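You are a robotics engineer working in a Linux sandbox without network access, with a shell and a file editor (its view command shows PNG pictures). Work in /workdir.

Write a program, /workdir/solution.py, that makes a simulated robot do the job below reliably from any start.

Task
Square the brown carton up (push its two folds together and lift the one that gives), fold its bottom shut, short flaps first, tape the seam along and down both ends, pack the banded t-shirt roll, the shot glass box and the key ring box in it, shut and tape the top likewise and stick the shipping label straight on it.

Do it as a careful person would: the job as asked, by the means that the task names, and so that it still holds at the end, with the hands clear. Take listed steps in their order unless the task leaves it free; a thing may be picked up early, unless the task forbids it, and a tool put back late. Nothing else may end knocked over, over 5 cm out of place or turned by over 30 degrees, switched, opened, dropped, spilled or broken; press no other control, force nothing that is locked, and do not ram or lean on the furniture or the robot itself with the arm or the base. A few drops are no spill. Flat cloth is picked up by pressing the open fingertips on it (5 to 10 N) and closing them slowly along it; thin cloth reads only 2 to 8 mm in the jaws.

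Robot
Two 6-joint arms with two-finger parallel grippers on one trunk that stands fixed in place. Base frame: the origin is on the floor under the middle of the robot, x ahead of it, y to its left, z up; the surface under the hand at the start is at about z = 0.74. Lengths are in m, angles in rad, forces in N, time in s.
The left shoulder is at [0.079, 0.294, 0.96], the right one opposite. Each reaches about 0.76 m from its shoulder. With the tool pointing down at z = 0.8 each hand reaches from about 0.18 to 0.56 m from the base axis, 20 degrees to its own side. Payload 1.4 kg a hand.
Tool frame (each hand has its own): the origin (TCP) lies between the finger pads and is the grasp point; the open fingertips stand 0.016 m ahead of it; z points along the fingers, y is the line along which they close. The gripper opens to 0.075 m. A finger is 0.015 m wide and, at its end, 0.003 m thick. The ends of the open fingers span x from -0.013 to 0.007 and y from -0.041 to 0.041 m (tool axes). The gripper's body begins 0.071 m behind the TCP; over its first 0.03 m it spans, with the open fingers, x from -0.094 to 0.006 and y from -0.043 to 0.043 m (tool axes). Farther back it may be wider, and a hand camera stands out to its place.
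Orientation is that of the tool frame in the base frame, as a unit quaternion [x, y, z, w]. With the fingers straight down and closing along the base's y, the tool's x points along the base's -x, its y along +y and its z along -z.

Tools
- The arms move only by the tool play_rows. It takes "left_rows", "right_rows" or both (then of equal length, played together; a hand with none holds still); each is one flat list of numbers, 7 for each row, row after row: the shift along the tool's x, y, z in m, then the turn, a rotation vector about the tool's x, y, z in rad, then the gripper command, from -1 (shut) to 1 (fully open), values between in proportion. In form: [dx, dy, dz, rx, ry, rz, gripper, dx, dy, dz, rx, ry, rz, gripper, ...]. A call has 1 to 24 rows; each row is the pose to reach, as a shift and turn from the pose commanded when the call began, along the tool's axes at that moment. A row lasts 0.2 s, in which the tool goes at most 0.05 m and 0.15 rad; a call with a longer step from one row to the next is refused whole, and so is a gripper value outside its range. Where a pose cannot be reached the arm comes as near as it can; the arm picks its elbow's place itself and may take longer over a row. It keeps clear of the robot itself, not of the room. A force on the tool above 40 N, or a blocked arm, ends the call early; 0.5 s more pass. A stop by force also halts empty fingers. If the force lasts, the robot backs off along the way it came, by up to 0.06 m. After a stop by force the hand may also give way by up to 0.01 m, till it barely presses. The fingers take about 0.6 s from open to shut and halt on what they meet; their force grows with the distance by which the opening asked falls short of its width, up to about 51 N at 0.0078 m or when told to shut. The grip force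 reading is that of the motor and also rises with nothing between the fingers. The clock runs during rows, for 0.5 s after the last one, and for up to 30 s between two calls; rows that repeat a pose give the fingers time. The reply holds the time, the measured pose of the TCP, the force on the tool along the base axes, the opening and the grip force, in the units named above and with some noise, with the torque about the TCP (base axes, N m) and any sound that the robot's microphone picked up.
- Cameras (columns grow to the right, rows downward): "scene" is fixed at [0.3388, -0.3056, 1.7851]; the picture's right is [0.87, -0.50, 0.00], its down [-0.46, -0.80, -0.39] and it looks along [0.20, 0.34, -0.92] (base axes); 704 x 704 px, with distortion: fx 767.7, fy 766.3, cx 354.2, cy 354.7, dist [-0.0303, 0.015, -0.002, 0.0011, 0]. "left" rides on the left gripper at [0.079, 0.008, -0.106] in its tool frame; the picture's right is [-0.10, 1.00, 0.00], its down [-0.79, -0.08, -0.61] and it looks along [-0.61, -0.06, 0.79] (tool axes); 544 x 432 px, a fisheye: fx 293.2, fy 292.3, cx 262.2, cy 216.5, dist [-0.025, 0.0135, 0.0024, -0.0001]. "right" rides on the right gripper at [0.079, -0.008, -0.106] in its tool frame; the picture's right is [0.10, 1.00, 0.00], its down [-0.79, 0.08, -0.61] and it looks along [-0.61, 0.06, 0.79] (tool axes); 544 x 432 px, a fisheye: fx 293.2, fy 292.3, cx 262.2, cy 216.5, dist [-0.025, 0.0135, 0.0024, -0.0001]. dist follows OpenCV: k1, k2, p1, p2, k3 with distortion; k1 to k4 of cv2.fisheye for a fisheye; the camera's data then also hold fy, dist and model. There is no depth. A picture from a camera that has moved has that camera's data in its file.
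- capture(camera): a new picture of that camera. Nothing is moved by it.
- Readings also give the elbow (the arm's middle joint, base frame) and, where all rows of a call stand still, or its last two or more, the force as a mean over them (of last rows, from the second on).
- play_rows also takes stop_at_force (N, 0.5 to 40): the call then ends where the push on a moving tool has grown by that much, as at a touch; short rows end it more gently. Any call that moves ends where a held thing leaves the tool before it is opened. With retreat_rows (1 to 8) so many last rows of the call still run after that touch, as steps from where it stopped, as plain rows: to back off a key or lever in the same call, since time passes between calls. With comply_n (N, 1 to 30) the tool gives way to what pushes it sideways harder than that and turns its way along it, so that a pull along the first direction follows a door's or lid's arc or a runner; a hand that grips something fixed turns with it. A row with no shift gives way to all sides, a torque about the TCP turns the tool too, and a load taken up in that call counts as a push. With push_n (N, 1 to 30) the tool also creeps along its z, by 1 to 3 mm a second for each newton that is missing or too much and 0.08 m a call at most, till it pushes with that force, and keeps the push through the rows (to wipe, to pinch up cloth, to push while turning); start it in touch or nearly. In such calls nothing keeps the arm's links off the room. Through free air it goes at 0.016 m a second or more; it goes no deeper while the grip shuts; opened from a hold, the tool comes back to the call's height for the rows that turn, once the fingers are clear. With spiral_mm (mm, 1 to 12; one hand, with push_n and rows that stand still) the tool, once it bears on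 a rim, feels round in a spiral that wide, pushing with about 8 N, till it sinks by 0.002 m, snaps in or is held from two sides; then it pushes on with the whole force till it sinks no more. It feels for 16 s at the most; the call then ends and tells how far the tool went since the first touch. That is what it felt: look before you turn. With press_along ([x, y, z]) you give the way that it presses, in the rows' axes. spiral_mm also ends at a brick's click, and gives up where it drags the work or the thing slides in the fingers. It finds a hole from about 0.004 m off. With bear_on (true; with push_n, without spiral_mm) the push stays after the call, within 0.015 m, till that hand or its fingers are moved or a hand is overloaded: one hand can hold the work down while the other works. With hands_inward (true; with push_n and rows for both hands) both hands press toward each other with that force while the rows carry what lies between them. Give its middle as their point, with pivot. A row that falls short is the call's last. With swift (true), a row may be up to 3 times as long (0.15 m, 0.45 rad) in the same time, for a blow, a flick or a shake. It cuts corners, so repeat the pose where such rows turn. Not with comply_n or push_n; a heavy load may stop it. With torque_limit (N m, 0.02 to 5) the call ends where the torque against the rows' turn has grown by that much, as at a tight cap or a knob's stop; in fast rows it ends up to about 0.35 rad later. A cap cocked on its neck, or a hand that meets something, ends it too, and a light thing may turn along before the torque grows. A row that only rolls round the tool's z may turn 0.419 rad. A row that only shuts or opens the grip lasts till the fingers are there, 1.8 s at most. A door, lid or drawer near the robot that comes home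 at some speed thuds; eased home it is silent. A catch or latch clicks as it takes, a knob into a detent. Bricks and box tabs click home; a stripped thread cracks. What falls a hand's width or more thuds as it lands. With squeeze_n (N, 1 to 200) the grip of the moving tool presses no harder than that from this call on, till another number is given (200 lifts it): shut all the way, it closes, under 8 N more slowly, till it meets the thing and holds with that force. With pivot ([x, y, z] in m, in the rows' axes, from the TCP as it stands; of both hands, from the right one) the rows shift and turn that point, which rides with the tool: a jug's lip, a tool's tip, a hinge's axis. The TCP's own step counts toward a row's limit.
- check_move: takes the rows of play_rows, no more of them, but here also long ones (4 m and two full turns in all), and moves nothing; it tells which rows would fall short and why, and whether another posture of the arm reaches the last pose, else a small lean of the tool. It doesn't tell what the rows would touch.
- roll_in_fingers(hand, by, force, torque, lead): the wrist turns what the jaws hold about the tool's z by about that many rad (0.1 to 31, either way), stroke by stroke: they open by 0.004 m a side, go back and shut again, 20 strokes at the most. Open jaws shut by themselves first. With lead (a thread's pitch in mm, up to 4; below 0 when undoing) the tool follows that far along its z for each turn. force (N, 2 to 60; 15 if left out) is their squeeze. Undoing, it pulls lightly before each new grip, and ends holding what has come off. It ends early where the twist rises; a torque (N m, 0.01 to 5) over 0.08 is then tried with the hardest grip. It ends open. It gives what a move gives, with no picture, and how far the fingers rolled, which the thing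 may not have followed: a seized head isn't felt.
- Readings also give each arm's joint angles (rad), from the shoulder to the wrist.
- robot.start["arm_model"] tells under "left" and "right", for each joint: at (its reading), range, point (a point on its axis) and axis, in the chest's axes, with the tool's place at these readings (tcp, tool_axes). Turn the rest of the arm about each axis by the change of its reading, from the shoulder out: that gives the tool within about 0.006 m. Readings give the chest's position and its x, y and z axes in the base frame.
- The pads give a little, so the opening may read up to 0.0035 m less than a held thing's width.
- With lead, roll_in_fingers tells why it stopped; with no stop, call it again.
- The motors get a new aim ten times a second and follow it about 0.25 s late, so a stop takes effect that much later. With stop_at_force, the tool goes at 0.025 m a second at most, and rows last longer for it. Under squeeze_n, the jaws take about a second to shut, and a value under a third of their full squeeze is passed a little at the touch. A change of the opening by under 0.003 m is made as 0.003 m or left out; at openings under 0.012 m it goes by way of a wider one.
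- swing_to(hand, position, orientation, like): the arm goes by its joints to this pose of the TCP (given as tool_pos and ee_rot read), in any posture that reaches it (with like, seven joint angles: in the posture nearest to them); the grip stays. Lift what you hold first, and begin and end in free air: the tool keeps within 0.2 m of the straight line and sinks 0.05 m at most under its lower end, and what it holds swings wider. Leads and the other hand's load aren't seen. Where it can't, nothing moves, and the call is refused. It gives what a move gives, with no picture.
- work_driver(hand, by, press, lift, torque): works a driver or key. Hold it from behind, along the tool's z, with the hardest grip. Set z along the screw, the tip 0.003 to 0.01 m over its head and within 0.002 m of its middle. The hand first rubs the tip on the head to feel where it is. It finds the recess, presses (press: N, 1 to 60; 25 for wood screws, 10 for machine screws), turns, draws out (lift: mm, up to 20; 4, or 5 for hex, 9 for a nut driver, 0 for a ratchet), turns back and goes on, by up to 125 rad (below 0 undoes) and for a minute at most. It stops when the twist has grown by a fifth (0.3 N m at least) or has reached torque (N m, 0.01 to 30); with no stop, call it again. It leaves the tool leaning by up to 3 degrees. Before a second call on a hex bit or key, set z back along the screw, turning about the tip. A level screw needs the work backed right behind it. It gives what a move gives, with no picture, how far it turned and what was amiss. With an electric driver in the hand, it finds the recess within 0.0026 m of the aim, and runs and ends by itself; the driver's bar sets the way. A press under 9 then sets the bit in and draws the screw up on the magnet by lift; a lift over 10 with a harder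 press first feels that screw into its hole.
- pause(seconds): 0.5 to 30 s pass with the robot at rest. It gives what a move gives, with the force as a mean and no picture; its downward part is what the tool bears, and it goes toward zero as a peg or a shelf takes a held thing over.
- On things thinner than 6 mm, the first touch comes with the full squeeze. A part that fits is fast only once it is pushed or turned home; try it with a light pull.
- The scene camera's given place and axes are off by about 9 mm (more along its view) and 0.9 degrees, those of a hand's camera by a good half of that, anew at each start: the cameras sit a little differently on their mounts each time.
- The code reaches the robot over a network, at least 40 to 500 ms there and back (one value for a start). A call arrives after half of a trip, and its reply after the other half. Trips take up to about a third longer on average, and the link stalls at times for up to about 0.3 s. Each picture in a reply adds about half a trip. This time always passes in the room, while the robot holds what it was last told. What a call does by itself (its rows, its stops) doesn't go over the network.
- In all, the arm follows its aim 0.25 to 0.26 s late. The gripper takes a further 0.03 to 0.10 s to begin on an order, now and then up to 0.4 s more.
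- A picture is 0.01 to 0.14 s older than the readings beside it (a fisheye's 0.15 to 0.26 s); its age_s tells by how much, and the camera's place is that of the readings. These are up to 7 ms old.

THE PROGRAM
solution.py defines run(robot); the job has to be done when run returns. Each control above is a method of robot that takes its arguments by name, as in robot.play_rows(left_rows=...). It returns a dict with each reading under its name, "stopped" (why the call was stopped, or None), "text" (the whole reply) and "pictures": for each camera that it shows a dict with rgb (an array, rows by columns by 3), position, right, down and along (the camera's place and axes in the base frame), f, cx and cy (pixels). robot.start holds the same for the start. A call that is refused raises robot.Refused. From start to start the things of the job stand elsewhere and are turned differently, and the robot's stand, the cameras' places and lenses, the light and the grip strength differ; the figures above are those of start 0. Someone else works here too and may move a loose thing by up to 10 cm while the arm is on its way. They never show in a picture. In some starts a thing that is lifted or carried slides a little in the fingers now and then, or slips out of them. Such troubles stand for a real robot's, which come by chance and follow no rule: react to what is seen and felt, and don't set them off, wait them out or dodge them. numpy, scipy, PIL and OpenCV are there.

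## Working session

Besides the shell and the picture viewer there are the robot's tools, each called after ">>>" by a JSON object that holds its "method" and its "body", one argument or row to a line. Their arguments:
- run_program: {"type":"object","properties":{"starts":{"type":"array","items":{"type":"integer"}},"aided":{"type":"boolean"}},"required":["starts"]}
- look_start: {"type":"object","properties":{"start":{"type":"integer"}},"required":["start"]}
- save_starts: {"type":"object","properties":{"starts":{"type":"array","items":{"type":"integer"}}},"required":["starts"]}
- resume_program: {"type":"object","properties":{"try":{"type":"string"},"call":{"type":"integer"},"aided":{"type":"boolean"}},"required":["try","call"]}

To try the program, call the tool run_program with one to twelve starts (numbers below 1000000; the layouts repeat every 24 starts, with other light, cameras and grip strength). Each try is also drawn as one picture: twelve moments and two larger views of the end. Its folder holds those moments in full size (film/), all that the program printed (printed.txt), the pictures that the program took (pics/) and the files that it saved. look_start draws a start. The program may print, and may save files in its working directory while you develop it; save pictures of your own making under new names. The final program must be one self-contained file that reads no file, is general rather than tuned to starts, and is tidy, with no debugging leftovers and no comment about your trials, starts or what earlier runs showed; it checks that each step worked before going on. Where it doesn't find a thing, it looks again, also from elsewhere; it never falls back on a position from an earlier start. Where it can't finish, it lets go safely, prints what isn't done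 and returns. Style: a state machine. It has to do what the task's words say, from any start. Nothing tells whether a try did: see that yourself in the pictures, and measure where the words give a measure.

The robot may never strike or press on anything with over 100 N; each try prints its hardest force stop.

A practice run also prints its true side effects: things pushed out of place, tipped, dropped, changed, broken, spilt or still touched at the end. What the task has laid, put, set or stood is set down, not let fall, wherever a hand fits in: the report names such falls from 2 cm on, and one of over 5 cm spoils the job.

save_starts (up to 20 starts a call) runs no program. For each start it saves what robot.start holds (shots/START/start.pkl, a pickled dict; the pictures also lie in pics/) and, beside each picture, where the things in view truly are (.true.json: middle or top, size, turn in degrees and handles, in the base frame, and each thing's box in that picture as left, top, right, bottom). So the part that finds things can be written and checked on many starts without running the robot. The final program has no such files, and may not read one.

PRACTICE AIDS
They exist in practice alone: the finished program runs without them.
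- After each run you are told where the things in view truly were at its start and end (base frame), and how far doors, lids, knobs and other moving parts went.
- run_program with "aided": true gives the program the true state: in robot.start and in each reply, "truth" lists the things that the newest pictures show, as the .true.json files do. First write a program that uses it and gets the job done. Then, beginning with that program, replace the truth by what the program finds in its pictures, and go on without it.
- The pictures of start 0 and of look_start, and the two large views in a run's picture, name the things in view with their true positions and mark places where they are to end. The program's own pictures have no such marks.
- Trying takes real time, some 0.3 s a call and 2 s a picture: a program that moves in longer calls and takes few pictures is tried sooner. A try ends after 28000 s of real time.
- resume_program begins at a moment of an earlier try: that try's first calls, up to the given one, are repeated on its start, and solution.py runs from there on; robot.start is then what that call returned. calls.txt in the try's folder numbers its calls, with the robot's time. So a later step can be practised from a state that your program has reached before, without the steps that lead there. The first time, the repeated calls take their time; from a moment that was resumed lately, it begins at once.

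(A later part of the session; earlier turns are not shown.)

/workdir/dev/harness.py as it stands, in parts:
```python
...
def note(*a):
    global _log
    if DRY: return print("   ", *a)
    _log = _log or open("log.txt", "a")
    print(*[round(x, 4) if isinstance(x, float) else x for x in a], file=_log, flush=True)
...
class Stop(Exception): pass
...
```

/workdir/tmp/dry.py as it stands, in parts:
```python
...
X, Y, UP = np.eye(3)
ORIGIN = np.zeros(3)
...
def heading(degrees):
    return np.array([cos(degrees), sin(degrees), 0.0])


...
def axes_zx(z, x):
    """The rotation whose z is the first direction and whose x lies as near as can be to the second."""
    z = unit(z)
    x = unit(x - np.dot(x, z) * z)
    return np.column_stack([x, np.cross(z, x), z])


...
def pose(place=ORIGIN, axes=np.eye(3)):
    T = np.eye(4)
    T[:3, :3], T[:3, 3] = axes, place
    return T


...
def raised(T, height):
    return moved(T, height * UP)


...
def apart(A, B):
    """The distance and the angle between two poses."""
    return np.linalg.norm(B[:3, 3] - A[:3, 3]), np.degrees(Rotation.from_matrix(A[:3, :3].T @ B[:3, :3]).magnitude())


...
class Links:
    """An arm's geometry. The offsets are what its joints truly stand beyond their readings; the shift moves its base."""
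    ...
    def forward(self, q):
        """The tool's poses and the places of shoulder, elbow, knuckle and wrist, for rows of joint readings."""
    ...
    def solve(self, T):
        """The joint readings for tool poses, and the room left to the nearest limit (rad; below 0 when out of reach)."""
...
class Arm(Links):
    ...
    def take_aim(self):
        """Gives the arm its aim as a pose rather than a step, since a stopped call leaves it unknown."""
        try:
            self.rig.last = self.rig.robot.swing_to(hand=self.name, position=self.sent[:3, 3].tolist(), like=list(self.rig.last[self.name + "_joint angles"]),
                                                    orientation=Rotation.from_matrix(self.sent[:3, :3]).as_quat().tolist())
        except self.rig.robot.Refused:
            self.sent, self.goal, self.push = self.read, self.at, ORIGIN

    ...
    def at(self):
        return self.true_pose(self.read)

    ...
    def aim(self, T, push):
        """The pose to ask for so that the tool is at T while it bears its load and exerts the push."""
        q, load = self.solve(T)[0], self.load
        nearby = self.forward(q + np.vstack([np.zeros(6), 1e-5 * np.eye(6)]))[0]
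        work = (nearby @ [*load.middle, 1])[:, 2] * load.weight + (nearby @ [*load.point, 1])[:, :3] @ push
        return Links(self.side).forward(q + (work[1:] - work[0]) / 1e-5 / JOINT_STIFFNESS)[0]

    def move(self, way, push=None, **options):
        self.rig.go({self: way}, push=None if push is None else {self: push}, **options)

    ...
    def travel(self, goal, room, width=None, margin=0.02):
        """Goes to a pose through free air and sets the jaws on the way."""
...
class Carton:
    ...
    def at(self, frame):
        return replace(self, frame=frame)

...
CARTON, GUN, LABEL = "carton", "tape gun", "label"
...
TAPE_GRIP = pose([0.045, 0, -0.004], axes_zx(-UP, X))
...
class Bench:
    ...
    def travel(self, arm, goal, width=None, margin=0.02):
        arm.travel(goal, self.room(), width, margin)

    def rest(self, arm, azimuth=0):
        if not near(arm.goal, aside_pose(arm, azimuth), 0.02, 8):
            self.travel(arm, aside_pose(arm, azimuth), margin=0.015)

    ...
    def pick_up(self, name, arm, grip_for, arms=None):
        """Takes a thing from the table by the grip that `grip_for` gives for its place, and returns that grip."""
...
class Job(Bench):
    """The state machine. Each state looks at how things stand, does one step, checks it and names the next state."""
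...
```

```bash
cd /workdir; ls runs/087_start2 | head -20; sed -n '316,326p' runs/087_start2/calls.txt | cut -c1-300; grep -E "^#(27[4-9]|31[4-9]|32[0-6]|36[0-3]) " runs/087_start2/moves.txt; grep -E "^#(2[5-6][0-9]) " runs/087_start1/moves.txt | grep tape; echo; grep tape runs/086_start7/moves.txt | head -40
```

```text
calls.txt
ck_0000_calibrate.pkl
ck_0054_survey.pkl
ck_0061_park.pkl
ck_0072_park.pkl
ck_0086_park.pkl
ck_0098_park.pkl
ck_0110_park.pkl
ck_0110_place_flat.pkl
ck_0119_prise.pkl
ck_0134_square_up.pkl
ck_0144_stand_up.pkl
ck_0155_fetch_gun.pkl
ck_0180_close.pkl
ck_0182_fold_short.pkl
ck_0218_latch.pkl
ck_0239_shut_long.pkl
ck_0269_tape.pkl
ck_0293_close.pkl
ck_0295_shut_long.pkl
316 677.1 s play_rows
317 679.2 s play_rows
318 681.8 s play_rows
319 681.9 s capture
320 684.3 s play_rows
321 684.4 s capture
322 686.3 s play_rows
323 687.1 s play_rows
324 688.7 s play_rows
325 689.5 s swing_to
326 690.4 s swing_to
#274 tape 1879 l 3 at [534 319 821] F [ 0  0 -6] q [ 0.06  0.77  0.    1.39  0.9   1.59 -1.85] gap 0.0219
#275 tape 1900 l 18 at [ 337   93 1152] F [ 1  1 -6] q [ 0.29 -0.58  0.    2.31 -0.22  0.74  0.09] gap 0.0219
#277 tape 1902 l 5 at [ 289    9 1139] F [1 0 0] q [ 0.8  -0.59  0.    2.38 -0.3   1.24 -0.06] gap 0.0219
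#278 tape 1903 l 7 at [ 290    8 1116] F [0 0 2] q [ 0.8  -0.58  0.    2.48 -0.43  1.24 -0.05] gap 0.0219
#279 tape 1907 l 10 at [ 243  -46 1020] F [ 0  0 -3] q [ 1.13 -0.34  0.    2.68 -0.79  1.57 -0.05] gap 0.0219
#314 tape 1900 l 19 at [ 339   83 1152] F [ 1 -1 -2] q [ 0.35 -0.57  0.    2.32 -0.25  0.83  0.1 ] gap 0.0219
#316 tape 1902 l 5 at [ 296   -6 1134] F [ 1  0 -8] q [ 0.85 -0.5   0.    2.27 -0.18  1.33 -0.08] gap 0.0219
#317 tape 1903 l 7 at [ 296   -8 1116] F [0 0 1] q [ 0.86 -0.5   0.    2.37 -0.31  1.34 -0.07] gap 0.0219
#318 tape 1907 l 10 at [ 252  -67 1059] F [ 1  1 -4] q [ 1.16 -0.31  0.    2.55 -0.74  1.63 -0.06] gap 0.0219
#320 tape 1910 l 8 at [ 276  -53 1057] F [-6 -1 -5] q [ 1.03 -0.31  0.    2.55 -0.74  1.5  -0.08] gap 0.0219
#322 tape 1913 l 6 at [ 279  -53 1086] F [-5 -1 -9] q [ 1.03 -0.36  0.    2.45 -0.58  1.5  -0.07] gap 0.0219
#323 tape 1919 l 1 at [ 279  -54 1089] F [-2  0 -6] q [ 1.03 -0.36  0.    2.43 -0.56  1.5  -0.06] gap 0.0219
#324 tape 1919 l 1 at [ 273  -48 1053] F [-1  0 -3] q [ 1.02 -0.35  0.    2.44 -0.44  1.48 -0.04] gap 0.0219
#361 tape 1902 l 5 at [ 297   -6 1138] F [ 3  0 -4] q [ 0.85 -0.52  0.    2.35 -0.33  1.33 -0.06] gap 0.0219
#362 tape 1903 l 7 at [ 296   -7 1116] F [0 1 2] q [ 0.85 -0.52  0.    2.45 -0.46  1.33 -0.05] gap 0.0219
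#363 tape 1907 l 10 at [ 250  -62 1021] F [ 0  0 -1] q [ 1.15 -0.26  0.    2.62 -0.81  1.63 -0.06] gap 0.0219
#252 tape 1879 l 17 at [491 333 831] F [-3  2  0] q [ 0.03  0.61  0.    1.61  0.86  1.58 -1.86] gap 0.0605
#254 tape 1879 l 4 at [495 333 767] F [0 0 1] q [ 0.02  0.73  0.    1.69  0.65  1.58 -1.87] gap 0.0605
#255 tape 1879 l 5 at [494 333 766] F [-2 -1  1] q [ 0.03  0.73  0.    1.69  0.64  1.58 -1.87] gap 0.0219
#256 tape 1879 l 3 at [494 333 822] F [ 0  0 -5] q [ 0.03  0.63  0.    1.62  0.83  1.59 -1.86] gap 0.0219
#257 tape 1900 l 19 at [ 342   94 1151] F [ 2  0 -3] q [ 0.27 -0.56  0.    2.31 -0.24  0.72  0.1 ] gap 0.0219
#259 tape 1902 l 5 at [ 294   11 1138] F [ 3  0 -2] q [ 0.75 -0.57  0.    2.37 -0.28  1.18 -0.05] gap 0.0219
#260 tape 1903 l 7 at [ 295   11 1113] F [0 1 2] q [ 0.75 -0.57  0.    2.48 -0.41  1.19 -0.04] gap 0.0219
#261 tape 1907 l 10 at [ 247  -43 1018] F [ 0  0 -2] q [ 1.08 -0.35  0.    2.69 -0.78  1.51 -0.04] gap 0.0219
#264 tape None l 1 at [ 248  -43 1016] F [ 0  0 -3] q [ 1.08 -0.35  0.    2.69 -0.78  1.52 -0.04] gap 0.0219
#265 tape None l 3 at [ 247  -23 1041] F [ 0  0 -7] q [ 1.04 -0.5   0.    2.66 -0.57  1.48 -0.04] gap 0.0219
#266 tape None r 5 at [459  24 944] F [-3 -2  3] q [ 0.57  0.46  0.    1.53  0.41  1.02 -0.58] gap 0.0697
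#267 tape None r 5 at [459  24 945] F [-2  0  2] q [ 0.57  0.46  0.    1.53  0.41  1.02 -0.58] gap 0.0697
#268 tape None r 5 at [451  -9 985] F [4 3 0] q [ 0.51  0.36  0.    1.5   0.58  0.99 -0.63] gap 0.0697
#269 tape None r 13 at [ 315 -302 1003] F [-2  1 -2] q [ 0.01 -0.23  0.    1.92  1.1   1.59  0.01] gap 0.0697

#250 tape 1862 l 15 at [539 314 832] F [-2  1  2] q [ 0.06  0.81  0.    1.27  0.99  1.55 -1.75] gap 0.0598
#252 tape 1862 l 4 at [541 313 768] F [-1  0  1] q [ 0.06  0.91  0.    1.35  0.8   1.55 -1.75] gap 0.0598
#253 tape 1862 l 5 at [540 313 767] F [0 0 0] q [ 0.07  0.91  0.    1.35  0.8   1.55 -1.75] gap 0.0218
#255 tape 1862 l 3 at [540 312 823] F [ 1  0 -7] q [ 0.07  0.82  0.    1.28  0.97  1.56 -1.75] gap 0.0218
#256 tape 1883 l 18 at [ 340   95 1151] F [ 2  0 -2] q [ 0.26 -0.56  0.    2.31 -0.23  0.68  0.03] gap 0.0218
#258 tape 1885 l 5 at [ 294   11 1140] F [-1  4 -7] q [ 0.75 -0.58  0.    2.37 -0.29  1.15 -0.12] gap 0.0218
#259 tape 1886 l 7 at [ 294   10 1116] F [-1  0  3] q [ 0.76 -0.57  0.    2.48 -0.43  1.17 -0.12] gap 0.0218
#260 tape 1890 l 10 at [ 245  -44 1020] F [ 0  1 -3] q [ 1.09 -0.35  0.    2.69 -0.78  1.49 -0.11] gap 0.0218
#263 tape None l 1 at [ 244  -43 1016] F [ 0  0 -4] q [ 1.09 -0.35  0.    2.69 -0.76  1.49 -0.12] gap 0.0218
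#264 tape None l 3 at [ 243  -22 1040] F [-1 -1 -6] q [ 1.06 -0.51  0.    2.66 -0.55  1.46 -0.12] gap 0.0218
#265 tape None r 5 at [462  23 944] F [-3  0  2] q [ 0.54  0.49  0.    1.5   0.46  0.98 -0.58] gap 0.0696
#266 tape None r 5 at [462  23 945] F [-1 -1  3] q [ 0.54  0.49  0.    1.5   0.46  0.98 -0.59] gap 0.0696
#267 tape None r 5 at [454  -9 984] F [-3 -1 -4] q [ 0.48  0.4   0.    1.48  0.62  0.95 -0.64] gap 0.0696
#268 tape None r 13 at [ 303 -298  999] F [2 0 1] q [ 0.   -0.22  0.    1.93  1.13  1.56  0.03] gap 0.0696
#269 tape None l 22 at [538 310 815] F [ 0  0 -3] q [ 0.07  0.83  0.    1.31  0.93  1.55 -1.74] gap 0.0218
#270 tape None l 4 at [542 309 770] F [-1  0 -1] q [ 0.07  0.91  0.    1.34  0.81  1.55 -1.74] gap 0.0218
#271 tape None l 2 at [541 310 768] F [-2 -1  2] q [ 0.07  0.91  0.    1.35  0.8   1.55 -1.74] gap 0.0218
#272 tape None l 5 at [540 310 765] F [-2  0  0] q [ 0.07  0.91  0.    1.35  0.8   1.55 -1.74] gap 0.0598
#273 tape None l 2 at [538 311 825] F [ 0  0 -2] q [ 0.07  0.82  0.    1.27  0.98  1.55 -1.74] gap 0.0598
#289 tape 1862 l 17 at [538 308 831] F [-5  0 -1] q [ 0.08  0.8   0.    1.28  0.99  1.55 -1.76] gap 0.06
#291 tape 1862 l 4 at [538 308 769] F [1 1 1] q [ 0.08  0.9   0.    1.36  0.8   1.55 -1.76] gap 0.06
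#292 tape 1862 l 5 at [539 308 768] F [2 0 1] q [ 0.08  0.9   0.    1.37  0.8   1.55 -1.77] gap 0.0218
#294 tape 1862 l 3 at [539 308 823] F [ 0  0 -6] q [ 0.08  0.82  0.    1.29  0.96  1.56 -1.76] gap 0.0218
#295 tape 1883 l 18 at [ 342   88 1151] F [ 2  0 -3] q [ 0.3  -0.56  0.    2.31 -0.24  0.72  0.02] gap 0.0218
#297 tape 1885 l 5 at [ 297    5 1139] F [-1  3 -6] q [ 0.77 -0.55  0.    2.36 -0.31  1.19 -0.13] gap 0.0218
#298 tape 1886 l 7 at [ 296    4 1116] F [1 1 3] q [ 0.78 -0.55  0.    2.46 -0.43  1.2  -0.12] gap 0.0218
#299 tape 1890 l 10 at [ 251  -54 1061] F [ 0  1 -2] q [ 1.1  -0.34  0.    2.65 -0.88  1.52 -0.13] gap 0.0218
#301 tape 1893 l 8 at [ 276  -42 1057] F [-6  0 -4] q [ 0.98 -0.32  0.    2.65 -0.9   1.39 -0.12] gap 0.0218
#303 tape 1896 l 6 at [ 278  -43 1087] F [-2 -1 -8] q [ 0.98 -0.39  0.    2.56 -0.74  1.39 -0.11] gap 0.0218
#304 tape 1902 l 1 at [ 278  -44 1091] F [-2 -1 -5] q [ 0.98 -0.39  0.    2.54 -0.71  1.39 -0.11] gap 0.0218
#305 tape 1902 l 1 at [ 278  -43 1094] F [-2 -2 -6] q [ 0.98 -0.4   0.    2.53 -0.7   1.39 -0.11] gap 0.0218
#306 tape 1902 l 1 at [ 277  -43 1096] F [-3 -1 -7] q [ 0.98 -0.41  0.    2.52 -0.69  1.39 -0.11] gap 0.0218
#307 tape 1902 l 1 at [ 278  -44 1099] F [-2 -2 -8] q [ 0.98 -0.41  0.    2.51 -0.67  1.39 -0.11] gap 0.0218
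#308 tape 1902 l 1 at [ 279  -44 1101] F [ -6   1 -10] q [ 0.97 -0.41  0.    2.5  -0.65  1.39 -0.11] gap 0.0218
#309 tape 1902 l 1 at [ 281  -42 1104] F [-6  0 -9] q [ 0.96 -0.41  0.    2.49 -0.64  1.37 -0.1 ] gap 0.0218
#310 tape 1902 l 1 at [ 285  -41 1111] F [-4 -3 -3] q [ 0.93 -0.41  0.    2.48 -0.64  1.33 -0.09] gap 0.0218
#311 tape 1902 l 1 at [ 306  -29 1119] F [-1  2 -8] q [ 0.88 -0.42  0.    2.46 -0.64  1.35 -0.16] gap 0.0218
#312 tape 1906 l 7 at [ 318  -42 1112] F [-2 -2 -1] q [ 0.85 -0.33  0.    2.36 -0.54  1.25 -0.18] gap 0.0218
#314 tape 1909 r 7 at [461  16 961] F [-1  0 -2] q [ 0.53  0.5   0.    1.4   0.61  0.97 -0.62] gap 0.0696
#315 tape 1910 r 5 at [ 406 -118  965] F [2 1 0] q [ 0.29  0.15  0.    1.81  0.74  0.88 -0.93] gap 0.0696
```

```bash
cd /workdir; cat dev/build; ls x | tail -5; cat > x/block.py <<'EOF'
def _tape(self):
    left, right = self.left, self.right
    right.move([right.goal, raised(right.goal, 0.04)], ORIGIN, step=0.02)
    self.rest(right, 40)
    self.pick_up(GUN, left, lambda place: TAPE_GRIP, [left])
    def P(R, dz=0.0, bearing=-5):
        return pose(left.base + R * heading(bearing) + (0.12 + dz) * UP, axes_zx(heading(bearing), -UP))
    def go(tag, way, **o):
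        t = self.rig.last["time"]
        try:
            left.move(way, **o); s = ""
        except Trouble as e:
            s = str(e)[:50]
        d = left.sent[:3, 3] - left.at[:3, 3]
        note(tag, "true %.1f %s %.1fdeg read %.1f" % (1000 * np.linalg.norm(d), (1000 * d).round(0), apart(left.sent, left.at)[1], 1000 * apart(left.sent, left.read)[0]), "%.2fs" % (self.rig.last["time"] - t), s)
        if s:
            T = np.reshape(way, (-1, 4, 4))[-1]
            left.sent, left.goal = left.aim(T, ORIGIN), T
            left.take_aim()
            d = left.sent[:3, 3] - left.at[:3, 3]
            note("    re-aimed: true %.1f" % (1000 * np.linalg.norm(d)), self.rig.last["stopped"])
        return s
    self.travel(left, P(0.40))
    for R in np.arange(0.41, 0.60, 0.02):
        go("R %.2f in " % R, P(R))
        go("R %.2f hold" % R, P(R), hold=3)
        go("R %.2f up 3" % R, P(R, 0.003))
        go("R %.2f down" % R, P(R))
    R = 0.59
    for name, o in (("stop", dict(stop_at_force=35)), ("comply", dict(comply_n=30)), ("swift", dict(swift=True)), ("torque", dict(torque_limit=5))):
        go(name + " hold", P(R), hold=2, **o)
        go(name + " up", P(R, 0.024), step=0.006, **o)
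        go(name + " down", P(R), step=0.006, **o)
    raise Stop()
Job.tape = _tape
EOF
dev/build 87:1:251 CHECKS=False x/block.py
```

```text
#!/usr/bin/env python3
# build [run:call] [NAME=value ...]   -> dev solution.py
import sys,glob,base64,py_compile
s="".join(open(f).read() for f in sorted(glob.glob('/workdir/src/*.py')))+open('/workdir/dev/harness.py').read()
for a in sys.argv[1:]:
    if '=' in a: s+=a+"\n"
    elif a.endswith('.py'): s+=open(a).read()
    else:
        r,*st,n=a.split(':'); f=glob.glob('/workdir/runs/%03d_start%s/ck_%04d_*.pkl'%(int(r),st[0] if st else '*',int(n)))[0]
        s+='RESUME = %r\n'%base64.b64encode(open(f,'rb').read()).decode(); print('resume',f.split('/')[-2],'call',int(n),f.split('/')[-1])
open('/workdir/solution.py','w').write(s); py_compile.compile('/workdir/solution.py',doraise=True)
a1.py
a2.py
a3.py
a4.py
resume 087_start1 call 251 ck_0251_tape.pkl
```

>>> {"method": "resume_program", "body": {
  "try": "087_start1",
  "call": 251,
  "aided": true
}}

```text
start 1: the program ran to its end; ended at 649 s after 87 calls; force stops 0; side effects: tape gun is still touched; picture: runs/088_start1/film.png
truly, at the start (base frame, m): banded t-shirt roll middle [0.426, 0.372, 0.76], turned 81.0 degrees; brown carton inside top [0.511, 0.166, 0.818], turned -107.0 degrees; shot glass box middle [0.591, -0.168, 0.762], turned -99.0 degrees; key ring box middle [0.406, -0.133, 0.753], turned -25.0 degrees; shipping label middle [0.681, -0.152, 0.815], turned -90.0 degrees; white shot glass middle [0.467, -0.626, 0.78], turned -90.0 degrees; silicone wrap middle [0.472, -0.348, 0.772], turned -90.0 degrees; oven rack middle [0.532, -0.49, 0.799], turned -90.0 degrees; brown carton left bottom flap middle [0.481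, 0.207, 0.748], turned to 0.0 degrees (shut 90.0, open 0.0); silicone wrap middle [0.555, -0.348, 0.772], turned -90.0 degrees; brown carton front bottom flap middle [0.468, 0.179, 0.742], turned to 0.0 degrees (shut 90.0, open 0.0); silicone wrap middle [0.472, -0.265, 0.772], turned -90.0 degrees; brown carton back bottom flap middle [0.424, 0.036, 0.751], turned to 0.0 degrees (shut 90.0, open 0.0); white shot glass middle [0.613, -0.626, 0.78], turned -90.0 degrees; silicone wrap middle [0.555, -0.265, 0.772], turned -90.0 degrees; brown carton left wall middle [0.562, 0.182, 0.748], turned to 2.0 degrees (shut 90.0, open 0.0)
truly, at the end (base frame, m): brown carton middle [0.416, 0.031, 0.866], turned -158.0 degrees; banded t-shirt roll middle [0.301, 0.32, 0.76], turned 0.0 degrees; brown carton inside top [0.445, -0.041, 0.911], turned -158.0 degrees; shot glass box middle [0.278, -0.318, 0.762], turned 0.0 degrees; key ring box middle [0.26, -0.418, 0.753], turned 60.0 degrees; shipping label middle [0.681, -0.152, 0.815], turned -90.0 degrees; red tape gun middle [0.658, 0.236, 1.016], turned 148.0 degrees; silicone wrap middle [0.472, -0.348, 0.772], turned -90.0 degrees; brown carton left wall middle [0.544, -0.002, 0.866], turned to 89.8 degrees (shut 90.0, open 0.0); brown carton left bottom flap middle [0.508, -0.016, 0.915], turned to 87.1 degrees (shut 90.0, open 0.0); white shot glass middle [0.467, -0.626, 0.78], turned -90.0 degrees; brown carton front bottom flap middle [0.427, 0.003, 0.941], turned to 50.9 degrees (shut 90.0, open 0.0); leaflet middle [0.903, 0.095, 0.879], turned -90.0 degrees; silicone wrap middle [0.472, -0.265, 0.772], turned -90.0 degrees; oven rack middle [0.532, -0.49, 0.799], turned -90.0 degrees; silicone wrap middle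 [0.555, -0.348, 0.772], turned -90.0 degrees
truly, parts that move: brown carton left bottom flap turns from 90 (shut) to 0 (open) degrees: 0 at the start, -2.2 to 93.2 on the way, 87.1 at the end; brown carton front bottom flap turns from 90 (shut) to 0 (open) degrees: 0 at the start, -7.3 to 90.3 on the way, 50.9 at the end; brown carton back bottom flap turns from 90 (shut) to 0 (open) degrees: 0 at the start, -5.9 to 88.9 on the way, 48.2 at the end; brown carton left wall turns from 90 (shut) to 0 (open) degrees: 2 at the start, 2 to 135 on the way, 89.8 at the end; brown carton right bottom flap turns from 90 (shut) to 0 (open) degrees: -0 at the start, -0.4 to 93.6 on the way, 86.9 at the end; brown carton right wall turns from 90 (shut) to 0 (open) degrees: 2 at the start, 2 to 135 on the way, 89.8 at the end; brown carton back wall turns from 90 (shut) to 0 (open) degrees: 178 at the start, 45 to 178 on the way, 90.2 at the end; brown carton right top flap turns from 90 (shut) to 0 (open) degrees: -0 at the start, -0 to -0 on the way, 0 at the end
```

```bash
cd /workdir; grep -v ">>" runs/088_start1/log.txt | cut -c1-140
```

```text
== tape #251 t=532
  #255 left still_there tape gun 0.86 [ 2.8 -0.8 -0.2]
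R 0.41 in  true 68.9 [-13.  -1.  68.] 13.0deg read 47.8 0.90s 
R 0.41 hold true 69.0 [-13.  -1.  68.] 13.1deg read 47.9 1.50s 
R 0.41 up 3 true 69.6 [-14.  -1.  68.] 13.0deg read 48.2 0.90s 
R 0.41 down true 65.7 [-14.  -2.  64.] 12.7deg read 44.2 0.80s 
R 0.43 in  true 69.0 [-13.  -1.  68.] 13.1deg read 47.5 0.90s 
R 0.43 hold true 68.9 [-13.  -1.  68.] 13.1deg read 47.4 1.40s 
R 0.43 up 3 true 68.0 [-15.  -1.  66.] 12.8deg read 46.2 0.90s 
R 0.43 down true 58.7 [-6. -3. 58.] 11.5deg read 39.0 3.10s stopped in row 1 (left hand): the arm was blocked;
    re-aimed: true 69.7 None
R 0.45 in  true 68.6 [-12.  -1.  68.] 12.8deg read 47.2 0.90s 
R 0.45 hold true 68.6 [-12.  -1.  68.] 12.8deg read 47.2 1.40s 
R 0.45 up 3 true 69.5 [-13.  -1.  68.] 12.8deg read 47.9 0.90s 
R 0.45 down true 66.4 [-13.  -1.  65.] 12.7deg read 44.8 0.90s 
R 0.47 in  true 69.5 [-12.  -1.  68.] 12.9deg read 47.9 0.90s 
R 0.47 hold true 69.5 [-12.  -1.  68.] 12.9deg read 47.9 1.50s 
R 0.47 up 3 true 70.3 [-13.  -1.  69.] 12.9deg read 48.4 0.80s 
R 0.47 down true 66.7 [-13.  -1.  65.] 12.5deg read 44.8 0.90s 
R 0.49 in  true 69.9 [-12.  -2.  69.] 12.9deg read 48.0 0.90s 
R 0.49 hold true 69.6 [-12.  -2.  69.] 12.9deg read 47.8 1.40s 
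R 0.49 up 3 true 70.6 [-13.  -1.  69.] 12.9deg read 48.6 0.90s 
R 0.49 down true 68.0 [-13.  -2.  67.] 12.8deg read 45.8 0.90s 
R 0.51 in  true 70.6 [-13.  -2.  69.] 12.8deg read 48.3 0.90s 
R 0.51 hold true 70.5 [-13.  -2.  69.] 12.9deg read 48.2 1.40s 
R 0.51 up 3 true 72.9 [-14.  -3.  71.] 12.9deg read 50.4 0.90s 
R 0.51 down true 69.4 [-14.  -2.  68.] 12.9deg read 47.0 0.90s 
R 0.53 in  true 63.5 [-7. -2. 63.] 11.5deg read 42.6 3.10s stopped in row 1 (left hand): the arm was blocked;
    re-aimed: true 78.7 None
R 0.53 hold true 78.2 [-14.  -1.  77.] 13.8deg read 55.7 1.40s 
R 0.53 up 3 true 77.7 [-15.  -1.  76.] 13.5deg read 55.1 0.90s 
R 0.53 down true 74.5 [-15.  -1.  73.] 13.3deg read 51.8 0.90s 
R 0.55 in  true 69.8 [-13.  -2.  69.] 12.7deg read 47.2 0.90s 
R 0.55 hold true 70.2 [-13.  -2.  69.] 12.7deg read 47.5 1.50s 
R 0.55 up 3 true 71.5 [-14.  -1.  70.] 12.8deg read 48.6 0.90s 
R 0.55 down true 64.3 [-7. -2. 64.] 11.6deg read 43.1 3.10s stopped in row 1 (left hand): the arm was blocked;
    re-aimed: true 81.2 None
R 0.57 in  true 68.8 [-13.  -2.  67.] 12.3deg read 45.8 0.90s 
R 0.57 hold true 68.6 [-13.  -2.  67.] 12.3deg read 45.6 1.50s 
R 0.57 up 3 true 73.6 [-13.  -1.  72.] 12.9deg read 50.8 0.90s 
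R 0.57 down true 65.8 [-7. -2. 65.] 11.8deg read 44.5 3.20s stopped in row 1 (left hand): the arm was blocked;
    re-aimed: true 83.1 None
R 0.59 in  true 70.6 [-14.  -1.  69.] 12.0deg read 47.3 0.90s 
R 0.59 hold true 70.6 [-14.  -1.  69.] 12.0deg read 47.4 1.50s 
R 0.59 up 3 true 73.7 [-14.  -1.  72.] 12.3deg read 50.5 0.80s 
R 0.59 down true 71.9 [-14.  -1.  70.] 12.5deg read 48.6 0.90s 
stop hold true 71.8 [-14.  -1.  70.] 12.5deg read 48.5 1.30s 
stop up true 66.5 [-8. -2. 66.] 11.6deg read 44.8 3.90s stopped in row 4 (left hand): the arm was blocked;
    re-aimed: true 85.7 None
stop down true 71.6 [-15.  -2.  70.] 12.7deg read 48.1 1.70s 
comply hold true 71.6 [-15.  -2.  70.] 12.7deg read 48.1 1.20s 
comply up true 68.9 [-8. -2. 68.] 11.9deg read 47.3 3.90s stopped in row 4 (left hand): the arm was blocked;
    re-aimed: true 84.0 None
comply down true 71.4 [-15.  -2.  70.] 12.8deg read 47.9 1.40s 
swift hold true 71.5 [-15.  -2.  70.] 12.6deg read 48.1 1.30s 
swift up true 83.3 [-17.  -2.  82.] 13.6deg read 59.9 1.50s 
swift down true 67.8 [-7. -2. 67.] 11.9deg read 46.2 3.80s stopped in row 4 (left hand): the arm was blocked;
    re-aimed: true 83.0 None
torque hold true 66.7 [-7. -2. 66.] 11.7deg read 45.3 3.50s stopped in row 3 (left hand): the arm was blocked;
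    re-aimed: true 83.8 None
torque up true 83.9 [-18.  -2.  82.] 13.5deg read 60.2 1.50s 
torque down true 67.2 [-8. -2. 67.] 11.8deg read 45.6 3.70s stopped in row 4 (left hand): the arm was blocked;
    re-aimed: true 84.4 None
== END tape #338 t=649
```

```bash
cd /workdir; cat > x/block.py <<'EOF'
def _tape(self):
    left, right = self.left, self.right
    right.move([right.goal, raised(right.goal, 0.04)], ORIGIN, step=0.02)
    self.rest(right, 40)
    self.pick_up(GUN, left, lambda place: TAPE_GRIP, [left])
    note("offsets", left.offsets)
    def P(R, dz=0.0, bearing=-5):
        return pose(left.base + R * heading(bearing) + (0.14 + dz) * UP, axes_zx(heading(bearing), -UP))
    def errs():
        q = np.array(self.rig.last["left_joint angles"])[[0, 1, 3, 4, 5, 6]]
        return (1000 * (Links(1.0).solve(left.sent)[0] - q)).round(0), round(1000 * apart(left.sent, left.at)[0]), round(apart(left.sent, left.at)[1], 1)
    def go(tag, way, **o):
        try:
            left.move(way, **o); s = ""
        except Trouble as e:
            s = str(e)[:50]
        note(tag, *([s] if s else errs()))
        if s:
            T = np.reshape(way, (-1, 4, 4))[-1]
            left.sent, left.goal = left.aim(T, ORIGIN), T
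            left.take_aim()
            note("    re-aimed", *errs())
        return s
    self.travel(left, P(0.42))
    q0 = left.solve(P(0.42))[0]
    for yaw in (50, 40, 30, 20, 10, 0):
        q = q0 + [0, 0, 0, 0, -np.radians(yaw), 0]
        go("yaw %d" % yaw, left.forward(q)[0], turn=3)
        for rep in range(2):
            go("  q4 lift", left.forward(q - [0, 0, 0, 0.12, 0, 0])[0], turn=2)
            go("  q4 hold", left.forward(q - [0, 0, 0, 0.12, 0, 0])[0], hold=2)
            go("  q4 lower", left.forward(q)[0], turn=2)
    for rep in range(3):
        go("  q3 lift", left.forward(q - [0, 0, 0.1, 0, 0, 0])[0], turn=2)
        go("  q3 lower", left.forward(q)[0], turn=2)
    raise Stop()
Job.tape = _tape
EOF
dev/build 87:1:251 CHECKS=False x/block.py
```

```text
resume 087_start1 call 251 ck_0251_tape.pkl
```

>>> {"method": "resume_program", "body": {
  "try": "087_start1",
  "call": 251
}}

```text
start 1: the program ran to its end; ended at 642 s after 65 calls; force stops 0; side effects: tape gun is still touched; picture: runs/089_start1/film.png
truly, at the start (base frame, m): banded t-shirt roll middle [0.426, 0.372, 0.76], turned 81.0 degrees; brown carton inside top [0.511, 0.166, 0.818], turned -107.0 degrees; shot glass box middle [0.591, -0.168, 0.762], turned -99.0 degrees; key ring box middle [0.406, -0.133, 0.753], turned -25.0 degrees; shipping label middle [0.681, -0.152, 0.815], turned -90.0 degrees; white shot glass middle [0.467, -0.626, 0.78], turned -90.0 degrees; silicone wrap middle [0.472, -0.348, 0.772], turned -90.0 degrees; oven rack middle [0.532, -0.49, 0.799], turned -90.0 degrees; brown carton left bottom flap middle [0.481, 0.207, 0.748], turned to 0.0 degrees (shut 90.0, open 0.0); silicone wrap middle [0.555, -0.348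, 0.772], turned -90.0 degrees; brown carton front bottom flap middle [0.468, 0.179, 0.742], turned to 0.0 degrees (shut 90.0, open 0.0); silicone wrap middle [0.472, -0.265, 0.772], turned -90.0 degrees; brown carton back bottom flap middle [0.424, 0.036, 0.751], turned to 0.0 degrees (shut 90.0, open 0.0); white shot glass middle [0.613, -0.626, 0.78], turned -90.0 degrees; silicone wrap middle [0.555, -0.265, 0.772], turned -90.0 degrees; brown carton left wall middle [0.562, 0.182, 0.748], turned to 2.0 degrees (shut 90.0, open 0.0)
truly, at the end (base frame, m): brown carton middle [0.419, 0.026, 0.866], turned -160.0 degrees; banded t-shirt roll middle [0.301, 0.32, 0.76], turned 0.0 degrees; brown carton inside top [0.445, -0.046, 0.911], turned -160.0 degrees; shot glass box middle [0.278, -0.318, 0.762], turned 0.0 degrees; key ring box middle [0.26, -0.418, 0.753], turned 60.0 degrees; shipping label middle [0.681, -0.152, 0.815], turned -90.0 degrees; red tape gun middle [0.491, 0.248, 1.049], turned 130.0 degrees; brown carton front bottom flap middle [0.429, -0.002, 0.941], turned to 50.8 degrees (shut 90.0, open 0.0); silicone wrap middle [0.472, -0.348, 0.772], turned -90.0 degrees; brown carton left bottom flap middle [0.509, -0.022, 0.915], turned to 87.1 degrees (shut 90.0, open 0.0); white shot glass middle [0.467, -0.626, 0.78], turned -90.0 degrees; brown carton left wall middle [0.545, -0.009, 0.866], turned to 89.8 degrees (shut 90.0, open 0.0); silicone wrap middle [0.472, -0.265, 0.772], turned -90.0 degrees; oven rack middle [0.532, -0.49, 0.799], turned -90.0 degrees; brown carton back bottom flap middle [0.462, -0.091, 0.942], turned to 48.4 degrees (shut 90.0, open 0.0); silicone wrap middle [0.555, -0.348, 0.772], turned -90.0 degrees
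truly, parts that move: brown carton left bottom flap turns from 90 (shut) to 0 (open) degrees: 0 at the start, 0 to 90 on the way, 87.1 at the end; brown carton front bottom flap turns from 90 (shut) to 0 (open) degrees: 0 at the start, 0 to 90.3 on the way, 50.8 at the end; brown carton back bottom flap turns from 90 (shut) to 0 (open) degrees: 0 at the start, 0 to 88.9 on the way, 48.4 at the end; brown carton left wall turns from 90 (shut) to 0 (open) degrees: 2 at the start, 2 to 89.8 on the way, 89.8 at the end; brown carton right bottom flap turns from 90 (shut) to 0 (open) degrees: 90 at the start, 86.9 to 90 on the way, 86.9 at the end; brown carton back wall turns from 90 (shut) to 0 (open) degrees: 90.4 at the start, 90.2 to 90.4 on the way, 90.2 at the end; brown carton right wall turns from 90 (shut) to 0 (open) degrees: 89.6 at the start, 89.6 to 89.8 on the way, 89.8 at the end; brown carton left top flap turns from 90 (shut) to 0 (open) degrees: 0 at the start, 0 to 0 on the way, 0 at the end
```

```bash
cd /workdir; grep -v ">>" runs/089_start1/log.txt | cut -c1-140
```

```text
== tape #251 t=532
  #255 left still_there tape gun 0.87 [ 2.8 -0.9 -0.2]
offsets [ 0.     0.011 -0.007  0.067 -0.012 -0.024]
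yaw 50 [ -2. -19. -18. -81.  -9.   8.] 47 9.5
  q4 lift [ -2. -21. -16. -82.  -0.   7.] 49 9.6
  q4 hold [ -2. -21. -16. -82.  -0.   7.] 49 9.7
  q4 lower [ -2. -23. -18. -73.  -2.  10.] 46 9.3
  q4 lift [ -0. -24. -16. -82.   6.   6.] 51 9.9
  q4 hold [ -2. -23. -16. -82.   6.   6.] 50 9.9
  q4 lower [ -4. -23. -18. -67.  -0.  10.] 46 8.9
yaw 40 [ -4. -24. -19. -84.  -1.  10.] 53 10.1
  q4 lift [ -4. -29. -16. -83.   2.   3.] 56 10.5
  q4 hold [ -2. -29. -16. -83.   4.   3.] 56 10.5
  q4 lower [ -4. -27. -17. -70.   1.   8.] 52 9.5
  q4 lift [  -6.  -22.  -17. -101.   -3.   10.] 57 11.0
  q4 hold [  -6.  -22.  -17. -101.   -3.   10.] 57 11.0
  q4 lower [ -0. -22. -19. -79.  -1.  11.] 52 9.7
yaw 30 [ -2. -20. -22. -88.   1.  13.] 57 10.6
  q4 lift [  -2.  -21.  -18. -110.    4.    9.] 63 11.8
  q4 hold [  -2.  -21.  -18. -110.    4.    9.] 63 11.8
  q4 lower [ -2. -20. -18. -94.   3.  10.] 58 11.0
  q4 lift [ -0. -25. -18. -90.   7.   8.] 60 11.0
  q4 hold [ -0. -25. -18. -90.   7.   8.] 60 11.0
  q4 lower [ -0. -27. -17. -88.  -2.  11.] 58 10.7
yaw 20 [ -0. -26. -17. -96.  -1.  10.] 63 11.7
  q4 lift [  -2.  -27.  -19. -101.    0.   10.] 67 12.0
  q4 hold [  -2.  -27.  -19. -101.    0.   10.] 67 12.0
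  q4 lower [ -4. -26. -22. -89.  -4.  10.] 63 11.4
  q4 lift [  -0.  -26.  -23. -108.    0.   10.] 69 12.4
  q4 hold [  -2.  -24.  -23. -108.   -1.   10.] 68 12.4
  q4 lower [ -2. -25. -22. -94.   1.  11.] 63 11.7
yaw 10 [   1.  -24.  -21. -102.   10.   10.] 66 12.3
  q4 lift [  -0.  -24.  -21. -104.    5.    9.] 68 12.4
  q4 hold [  -0.  -24.  -21. -104.    5.    9.] 68 12.4
  q4 lower [ -2. -24. -23. -93.   3.   8.] 64 11.8
  q4 lift stopped in row 4 (left hand): the arm was blocked;
    re-aimed [   1.  -26.  -26. -107.    3.   14.] 73 13.0
  q4 hold [  -0.  -26.  -26. -107.    3.   14.] 73 13.2
  q4 lower [ -0. -24. -28. -93.  -2.  10.] 67 12.1
yaw 0 [  -2.  -20.  -26. -106.    2.    8.] 68 12.9
  q4 lift [  -6.  -17.  -26. -118.   -5.   11.] 71 13.4
  q4 hold [  -4.  -19.  -26. -118.   -4.   11.] 72 13.5
  q4 lower [ -4. -19. -26. -91.  -3.  10.] 65 12.0
  q4 lift [  -2.  -20.  -29. -100.   -0.   11.] 70 12.7
  q4 hold [  -2.  -20.  -29. -100.   -2.   11.] 70 12.9
  q4 lower stopped in row 4 (left hand): the arm was blocked;
    re-aimed [  -0.  -24.  -26. -106.   -1.    8.] 70 13.2
  q3 lift [  1. -26. -38. -89.   5.   8.] 74 13.0
  q3 lower [   1.  -22.  -19. -101.    1.    8.] 64 12.3
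  q3 lift stopped in row 3 (left hand): the arm was blocked;
    re-aimed [   3.  -22.  -30. -108.    2.   11.] 74 13.4
  q3 lower [   1.  -19.  -19. -111.    1.   10.] 66 12.7
  q3 lift [  -4.  -22.  -28. -107.   -7.   13.] 72 13.2
  q3 lower [   1.  -24.  -18. -101.    4.   10.] 64 12.3
== END tape #316 t=642
```

```bash
cd /workdir; cat dev/dryrun | head -120; grep -n "def gun_grip" -A45 src/5_eyes.py; cat src/6_calibration.py | head -60
```

```text
#!/usr/bin/env python3
# dryrun start... : runs the dev build against a robot that goes where it is told
import sys,json,pickle,glob,time
src="".join(open(f).read() for f in sorted(glob.glob('/workdir/src/*.py')))+open('/workdir/dev/harness.py').read()
open('/workdir/tmp/dry.py','w').write(src)
exec(compile(src,'/workdir/tmp/dry.py','exec')); DRY=True; MAX_TROUBLES=0
for a in sys.argv[1:]:
    if '=' in a: exec(a)
QUIET=globals().get('QUIET',True)
def note(*a):
    if not QUIET or str(a[0]).startswith(('!!','**','== END','Trace',*globals().get('SHOW',()))): print('   ',*a)
HANDS=('left','right')
class Fake:
    Refused=KeyError
    def __init__(s,n):
        s.start=pickle.load(open(f'/workdir/shots/{n}/start.pkl','rb')); s.state=dict(s.start); s.truth=[]; s.t=0
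        for c in ('left','right','scene'): s.truth+=json.load(open(f'/workdir/shots/{n}/pics/000_{c}.true.json'))['things']
        s.T={h:pose(s.start[h+'_tool_pos'],Rotation.from_quat(s.start[h+'_ee_rot']).as_matrix()) for h in HANDS}
    def play_rows(s,**kw):
        for h in HANDS:
            if h+'_rows' in kw:
                r=np.reshape(kw[h+'_rows'],(-1,7)); s.T[h]=T=s.T[h]@pose(r[-1,:3],Rotation.from_rotvec(r[-1,3:6]).as_matrix())
                gap=(r[-1,6]+1)*0.0375
                if gap==0:
                    f=sys._getframe()
                    while f and f.f_code.co_name!='pick_up': f=f.f_back
                    gap=f.f_locals['width'] if f else s.state[h+'_finger_gap'] if getattr(JOB,h).held else 0.0025
                s.state={**s.state,h+'_tool_pos':T[:3,3],h+'_ee_rot':Rotation.from_matrix(T[:3,:3]).as_quat(),h+'_finger_gap':gap}
        s.t+=0.2*len(r)+0.7
        return {**s.state,'text':'heard: rip rip','stopped':None,'time':s.t}
    def capture(s,camera): return {**s.state,'pictures':s.start['pictures'],'truth':s.truth,'time':s.t}
def dry_check(rig,paths):
    n=len(next(iter(paths.values()))); P={h:np.array(paths.get(h,[h.goal]*n)) for h in rig.arms}
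    B={h:h.balls(h.solve(P[h])[0],h.tool) for h in rig.arms}; L,R=B.values()
    D=(np.linalg.norm(L[0][:,:,None]-R[0][:,None],axis=-1)-L[1][:,None]-R[1]); d=D.min()
    if d<-0.004: note('!!ARMS',JOB.state,where(),round(d,3),[int(i) for i in np.unravel_index(D.argmin(),D.shape)])
    if JOB.carton is None: return
    for h in paths:
        for name,T in JOB.places.items():
            c=min((box_distance(B[h][0],b)-B[h][1]).min() for b in thing_boxes(name,T))
            g=sys._getframe(); mine=set()
            while g:
                if g.f_code.co_name in('pick_up','set_down'): mine.add(g.f_locals['name'])
                g=g.f_back
            if c<0.0 and name not in mine and not (h.held and h.held.name==name) and not (name==LABEL and JOB.state=='label'): note('!!HIT',JOB.state,where(),h.name,name,round(c,3))
        c=(Room([],JOB.clutter).distances(B[h][0])[...,0]-B[h][1]).min()
        if c<-0.002: note('!!CLUTTER',JOB.state,where(),h.name,round(c,3))
_p2=Rig.play
def _ideal(self,paths,pushes=None,**o):
    _p2(self,paths,pushes,**o)
    for a in paths:
        G=a.goal; f=sys._getframe()
        while f and f.f_code.co_name!='tape': f=f.f_back
        if f and 'along' not in f.f_locals: f=None
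        if f and a.held and 'hold' in f.f_locals and f.f_locals['s']>0.118: G=raised(G,-0.006)
        if f and a.held and a.push@f.f_locals['along']>3.9 and 'wall' not in f.f_locals: G=moved(G,-0.011*f.f_locals['along'])
        if f and a.held and a.push[2]<-3.9 and 'top' not in f.f_locals: G=raised(G,0.0065)
        if f and a.held and 2.4<a.push@f.f_locals['along']<2.6 and f.f_locals['z']>0.006: G=moved(G,0.018*f.f_locals['along'])
        if JOB.state=='prise' and a.name=='right' and G[2,3]>0.79: G=raised(G,-0.01)
        T=Links(a.side).forward(a.solve(G)[0])[0]
        self.robot._r.state=self.last={**self.last,a.name+'_tool_pos':T[:3,3],a.name+'_ee_rot':Rotation.from_matrix(T[:3,:3]).as_quat()}
Rig.play=_ideal
def _cal(self):
    for arm in self.arms: self.rest(arm,55)
    for arm in self.arms:
        for T in Links(arm.side).forward(CALIBRATION_POSTURES)[0]: self.travel(arm,T,0.0,0.015)
        self.rest(arm,55)
    dice=np.random.default_rng(SEED); self.eyes.calibration=Calibration(np.concatenate([np.zeros(6),*[np.r_[np.zeros(6),ERR*np.clip(dice.normal(size=9),-1.6,1.6)] for _ in 'lr']]))
    for arm in self.arms: arm.adopt(self.eyes.calibration.links[arm.side])
    return 'survey'
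Job.calibrate=_cal; ERR=globals().get('ERR',1.0); USE_TRUTH={"flat","carton","thing","gun","label"}
def find_carton(view,guess,*a): return guess
_ft=find_thing
def find_thing(view,name,was=None,*a):
    if was is not None: return None if name==LABEL and JOB.right.opening<0.01 and JOB.state=='label' and sys._getframe(1).f_code.co_name=='label' else was
    T=MAPS[SEED][1][name] if SEED in MAPS else _ft(view,name)
    if T is None: T=_real['find_thing'](view,name)
    return level(0.56,0.31,GUN_HEIGHT,0) if T is None and name==GUN else T
MAPS=pickle.load(open('/workdir/tmp/maps.pkl','rb'))
def clutter_map(views,boxes):
    cells=grid(*[c+MAP_CELL*np.arange(n) for c,n in zip(MAP_CORNER,MAP_SHAPE)]); o=OFFSET
    x,y=(cells-o).T
    bad=((x>0.445)&(y<-0.29))|((y>0.48)&(x>0.28)&(x<0.52))|((x>0.735)&(y<0.25))
    if SEED in MAPS: bad=(MAPS[SEED][0].ravel()==0)&(cells[:,0]>0.22)&~((cells[:,0]<0.425+o[0])&(cells[:,1]<-0.25))
    return cv2.distanceTransform((~bad).reshape(MAP_SHAPE).astype(np.uint8),cv2.DIST_L2,5)*MAP_CELL
for a in sys.argv[1:]:
    if '=' in a: continue
    SEED=int(a); f=Fake(int(a)); w=np.array([t['centre'][:2] for t in f.truth if t['name']=='silicone wrap'] or [[0.472,-0.315]])
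    OFFSET=np.array([w[:,0].min()-0.472,w[:,1].max()+0.315]); t0=time.time(); print('start',a,OFFSET)
    try: run(f)
    except Exception: pass
    print('    cpu %.0f'%(time.time()-t0))
139:def gun_grip(view, tool):
140-    """The grip on the gun, which may have slid and turned between the pads, from the amber roll under the hand's camera."""
141-    gun, ring = tool @ inv(TAPE_GRIP), np.array([heading(a) for a in range(0, 360, 6)])
142-
143-    def slip(x, y, turn):
144-        return pose(TAPE_GRIP[:3, 3] + [x, y, 0], rot(Y, turn)) @ pose(-TAPE_GRIP[:3, 3])
145-
146-    def contrast(slips, width):
147-        circles = ROLL_TOP + ring[:, None] * np.array([[0.0535 - width], [0.0535 + width]])
148-        points = np.array([apply(gun @ slip(*numbers), circles) for numbers in slips])
149-        step, shown = np.diff(view.sample(view.tones, points), axis=-2)[..., 0, :], ~view.outside(points, 12).any(-1)
150-        return (np.clip(np.abs(step[..., 0]) - step[..., 2], -0.3, 0.6) * shown).sum(-1) / (shown.sum(-1) + 3)
151-
152-    slips = grid(np.linspace(-0.018, 0.018, 13), (-0.002, 0.001), range(-15, 16, 3))
153-    best = slips[np.argmax(contrast(slips, 0.002))]
154-    for width in (0.001, 0.0005, 0.00025):
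155-        best = polish(lambda tries: contrast(tries, width), best, (width, width, 1000 * width), 3)[0]
156-    if contrast([best], 0.001)[0] < 0.36:
157-        raise Trouble("the tape gun does not sit in the hand as it should")
158-    return inv(slip(*best)) @ TAPE_GRIP
159-
160-
161-def clutter_map(views, boxes):
162-    """For each cell of the table, the distance to the nearest cell that no view shows bare or under one of the boxes."""
163-    cells = grid(*[corner + MAP_CELL * np.arange(n) for corner, n in zip(MAP_CORNER, MAP_SHAPE)], [TABLE])
164-    bare, known = np.zeros(len(cells), bool), np.zeros(len(cells), bool)
165-    for view in views:
166-        light = cv2.GaussianBlur(np.log(view.rgb.astype(np.float32).mean(-1) + 8), (0, 0), 1.0)
167-        slope = np.hypot(cv2.Sobel(light, -1, 1, 0), cv2.Sobel(light, -1, 0, 1)) / 8
168-        shown, brightness = view.shows(cells), view.sample(light, cells)
169-        smooth = shown & (view.sample(cv2.dilate(slope, np.ones((3, 3))), cells) < 0.09)
170-        bare |= smooth & (brightness > np.percentile(brightness[smooth], 70) - 0.85)
171-        known |= np.any([view.behind(cells, shape, 0.014) for shape in boxes], 0) & ~view.outside(cells)
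172-    free = (bare | known | (cells[:, 0] < TABLE_EDGE + 0.02)).reshape(MAP_SHAPE).astype(np.uint8)
173-    _, islands, sizes, _ = cv2.connectedComponentsWithStats(1 - free)
174-    free[sizes[islands, cv2.CC_STAT_AREA] < 12] = 1
175-    return cv2.distanceTransform(free, cv2.DIST_L2, 5) * MAP_CELL
176-
177-
# ------------------------------------------------------------------------------------------------------- calibration

# Patches that are easy to know again, as (x, y, height, half length, half width) in mm in the thing's frame.
LANDMARKS = {"t-shirt roll": [(0, 0, 39, 32, 15)], "shot glass box": [(0, 0, 45, 42, 20)], "key ring box": [(0, 0, 26, 43, 22)],
             GUN: [(127, 27, 55, 44, 44)], LABEL: [(-22, 0, 75, 30, 46), (38, 0, 75, 30, 46)],
             CARTON: [(x, y, z, 28, 28) for x, z in ((180, 4), (30, 12), (-180, 8)) for y in (-115, 115)]}


def landmarks(view, places):
    """The patches that a view shows on the things, each as its middle and its look about that middle."""
    marks = []
    for name, T in places.items():
        for x, y, z, half_length, half_width in np.array(LANDMARKS[name]) / 1000:
            middle = np.array([*apply(T, [x, y, 0])[:2], TABLE + z])
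            points = middle + grid(np.arange(-half_length, half_length, 0.003), np.arange(-half_width, half_width, 0.003), [0]) @ T[:3, :3].T
            if view.shows(points).all():
                marks.append((middle, Look(points - middle * [1, 1, 0], view.sample(view.tones, points))))
    return marks


def track(view, middle, look, span):
    """The pixel where a landmark shows, up to `span` from where it should."""
    def likeness(spots):
        return look.likeness(view, placed(look.points, spots))

    spots = grid(*[c + np.arange(-span, span + 0.001, 0.004) for c in middle[:2]], [0])
    if view.outside(middle, 10) or (view.eye - middle) @ UP < 0.4 * np.linalg.norm(view.eye - middle):
        return None
    spot, score = polish(likeness, spots[np.argmax(likeness(spots))], (0.002, 0.002, 3), 3)
    if score > 0.6 and view.shows(placed(look.points, spot[None])).mean() > 0.95:
        return view.project([*spot[:2], middle[2]])
    return None


class Calibration:
    """How the cameras sit on their mounts and how far the arms are from their readings. Each of its numbers counts in
    units of the error that is to be expected."""

    SCENE = np.array([0.009, 0.009, 0.014, 0.013, 0.013, 0.013])
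    MOUNT = np.array([0.004, 0.004, 0.004, 0.006, 0.006, 0.006])
    JOINTS, SAG = np.radians([0.4, 0.4, 0.4, 3.5, 0.5, 3.5]), np.radians([0, 0.6, 0.1, 0, -0.6, 0])
    BASE = 0.0015

    def __init__(self, numbers=np.zeros(36)):
        def nudge(change):
            return pose(change[:3], Rotation.from_rotvec(change[3:]).as_matrix())

        self.numbers, self.scene, self.mounts, self.links = numbers, nudge(self.SCENE * numbers[:6]), {}, {}
        for side, own in ((1.0, numbers[6:21]), (-1.0, numbers[21:])):
            # However the joints are off, the tool is about where it is read while it points down ahead of its shoulder.
            home, offsets = pose([0.35, 0.3 * side, 0.85], DOWN), self.SAG + self.JOINTS * own[6:12]
            shift = home[:3, 3] - Links(side, offsets).true_pose(home)[:3, 3] + self.BASE * own[12:]
            self.mounts[side], self.links[side] = nudge(self.MOUNT * own[:6]), Links(side, offsets, shift)

    def correct(self, view, side=None, read=None):
        """Sets a view's pose; for a hand's camera it takes the arm's side and the tool's pose as read."""
        if side is None:
            view.pose = view.given @ self.scene
        else:
            view.pose = self.links[side].true_pose(read) @ inv(read) @ view.given @ self.mounts[side]
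```

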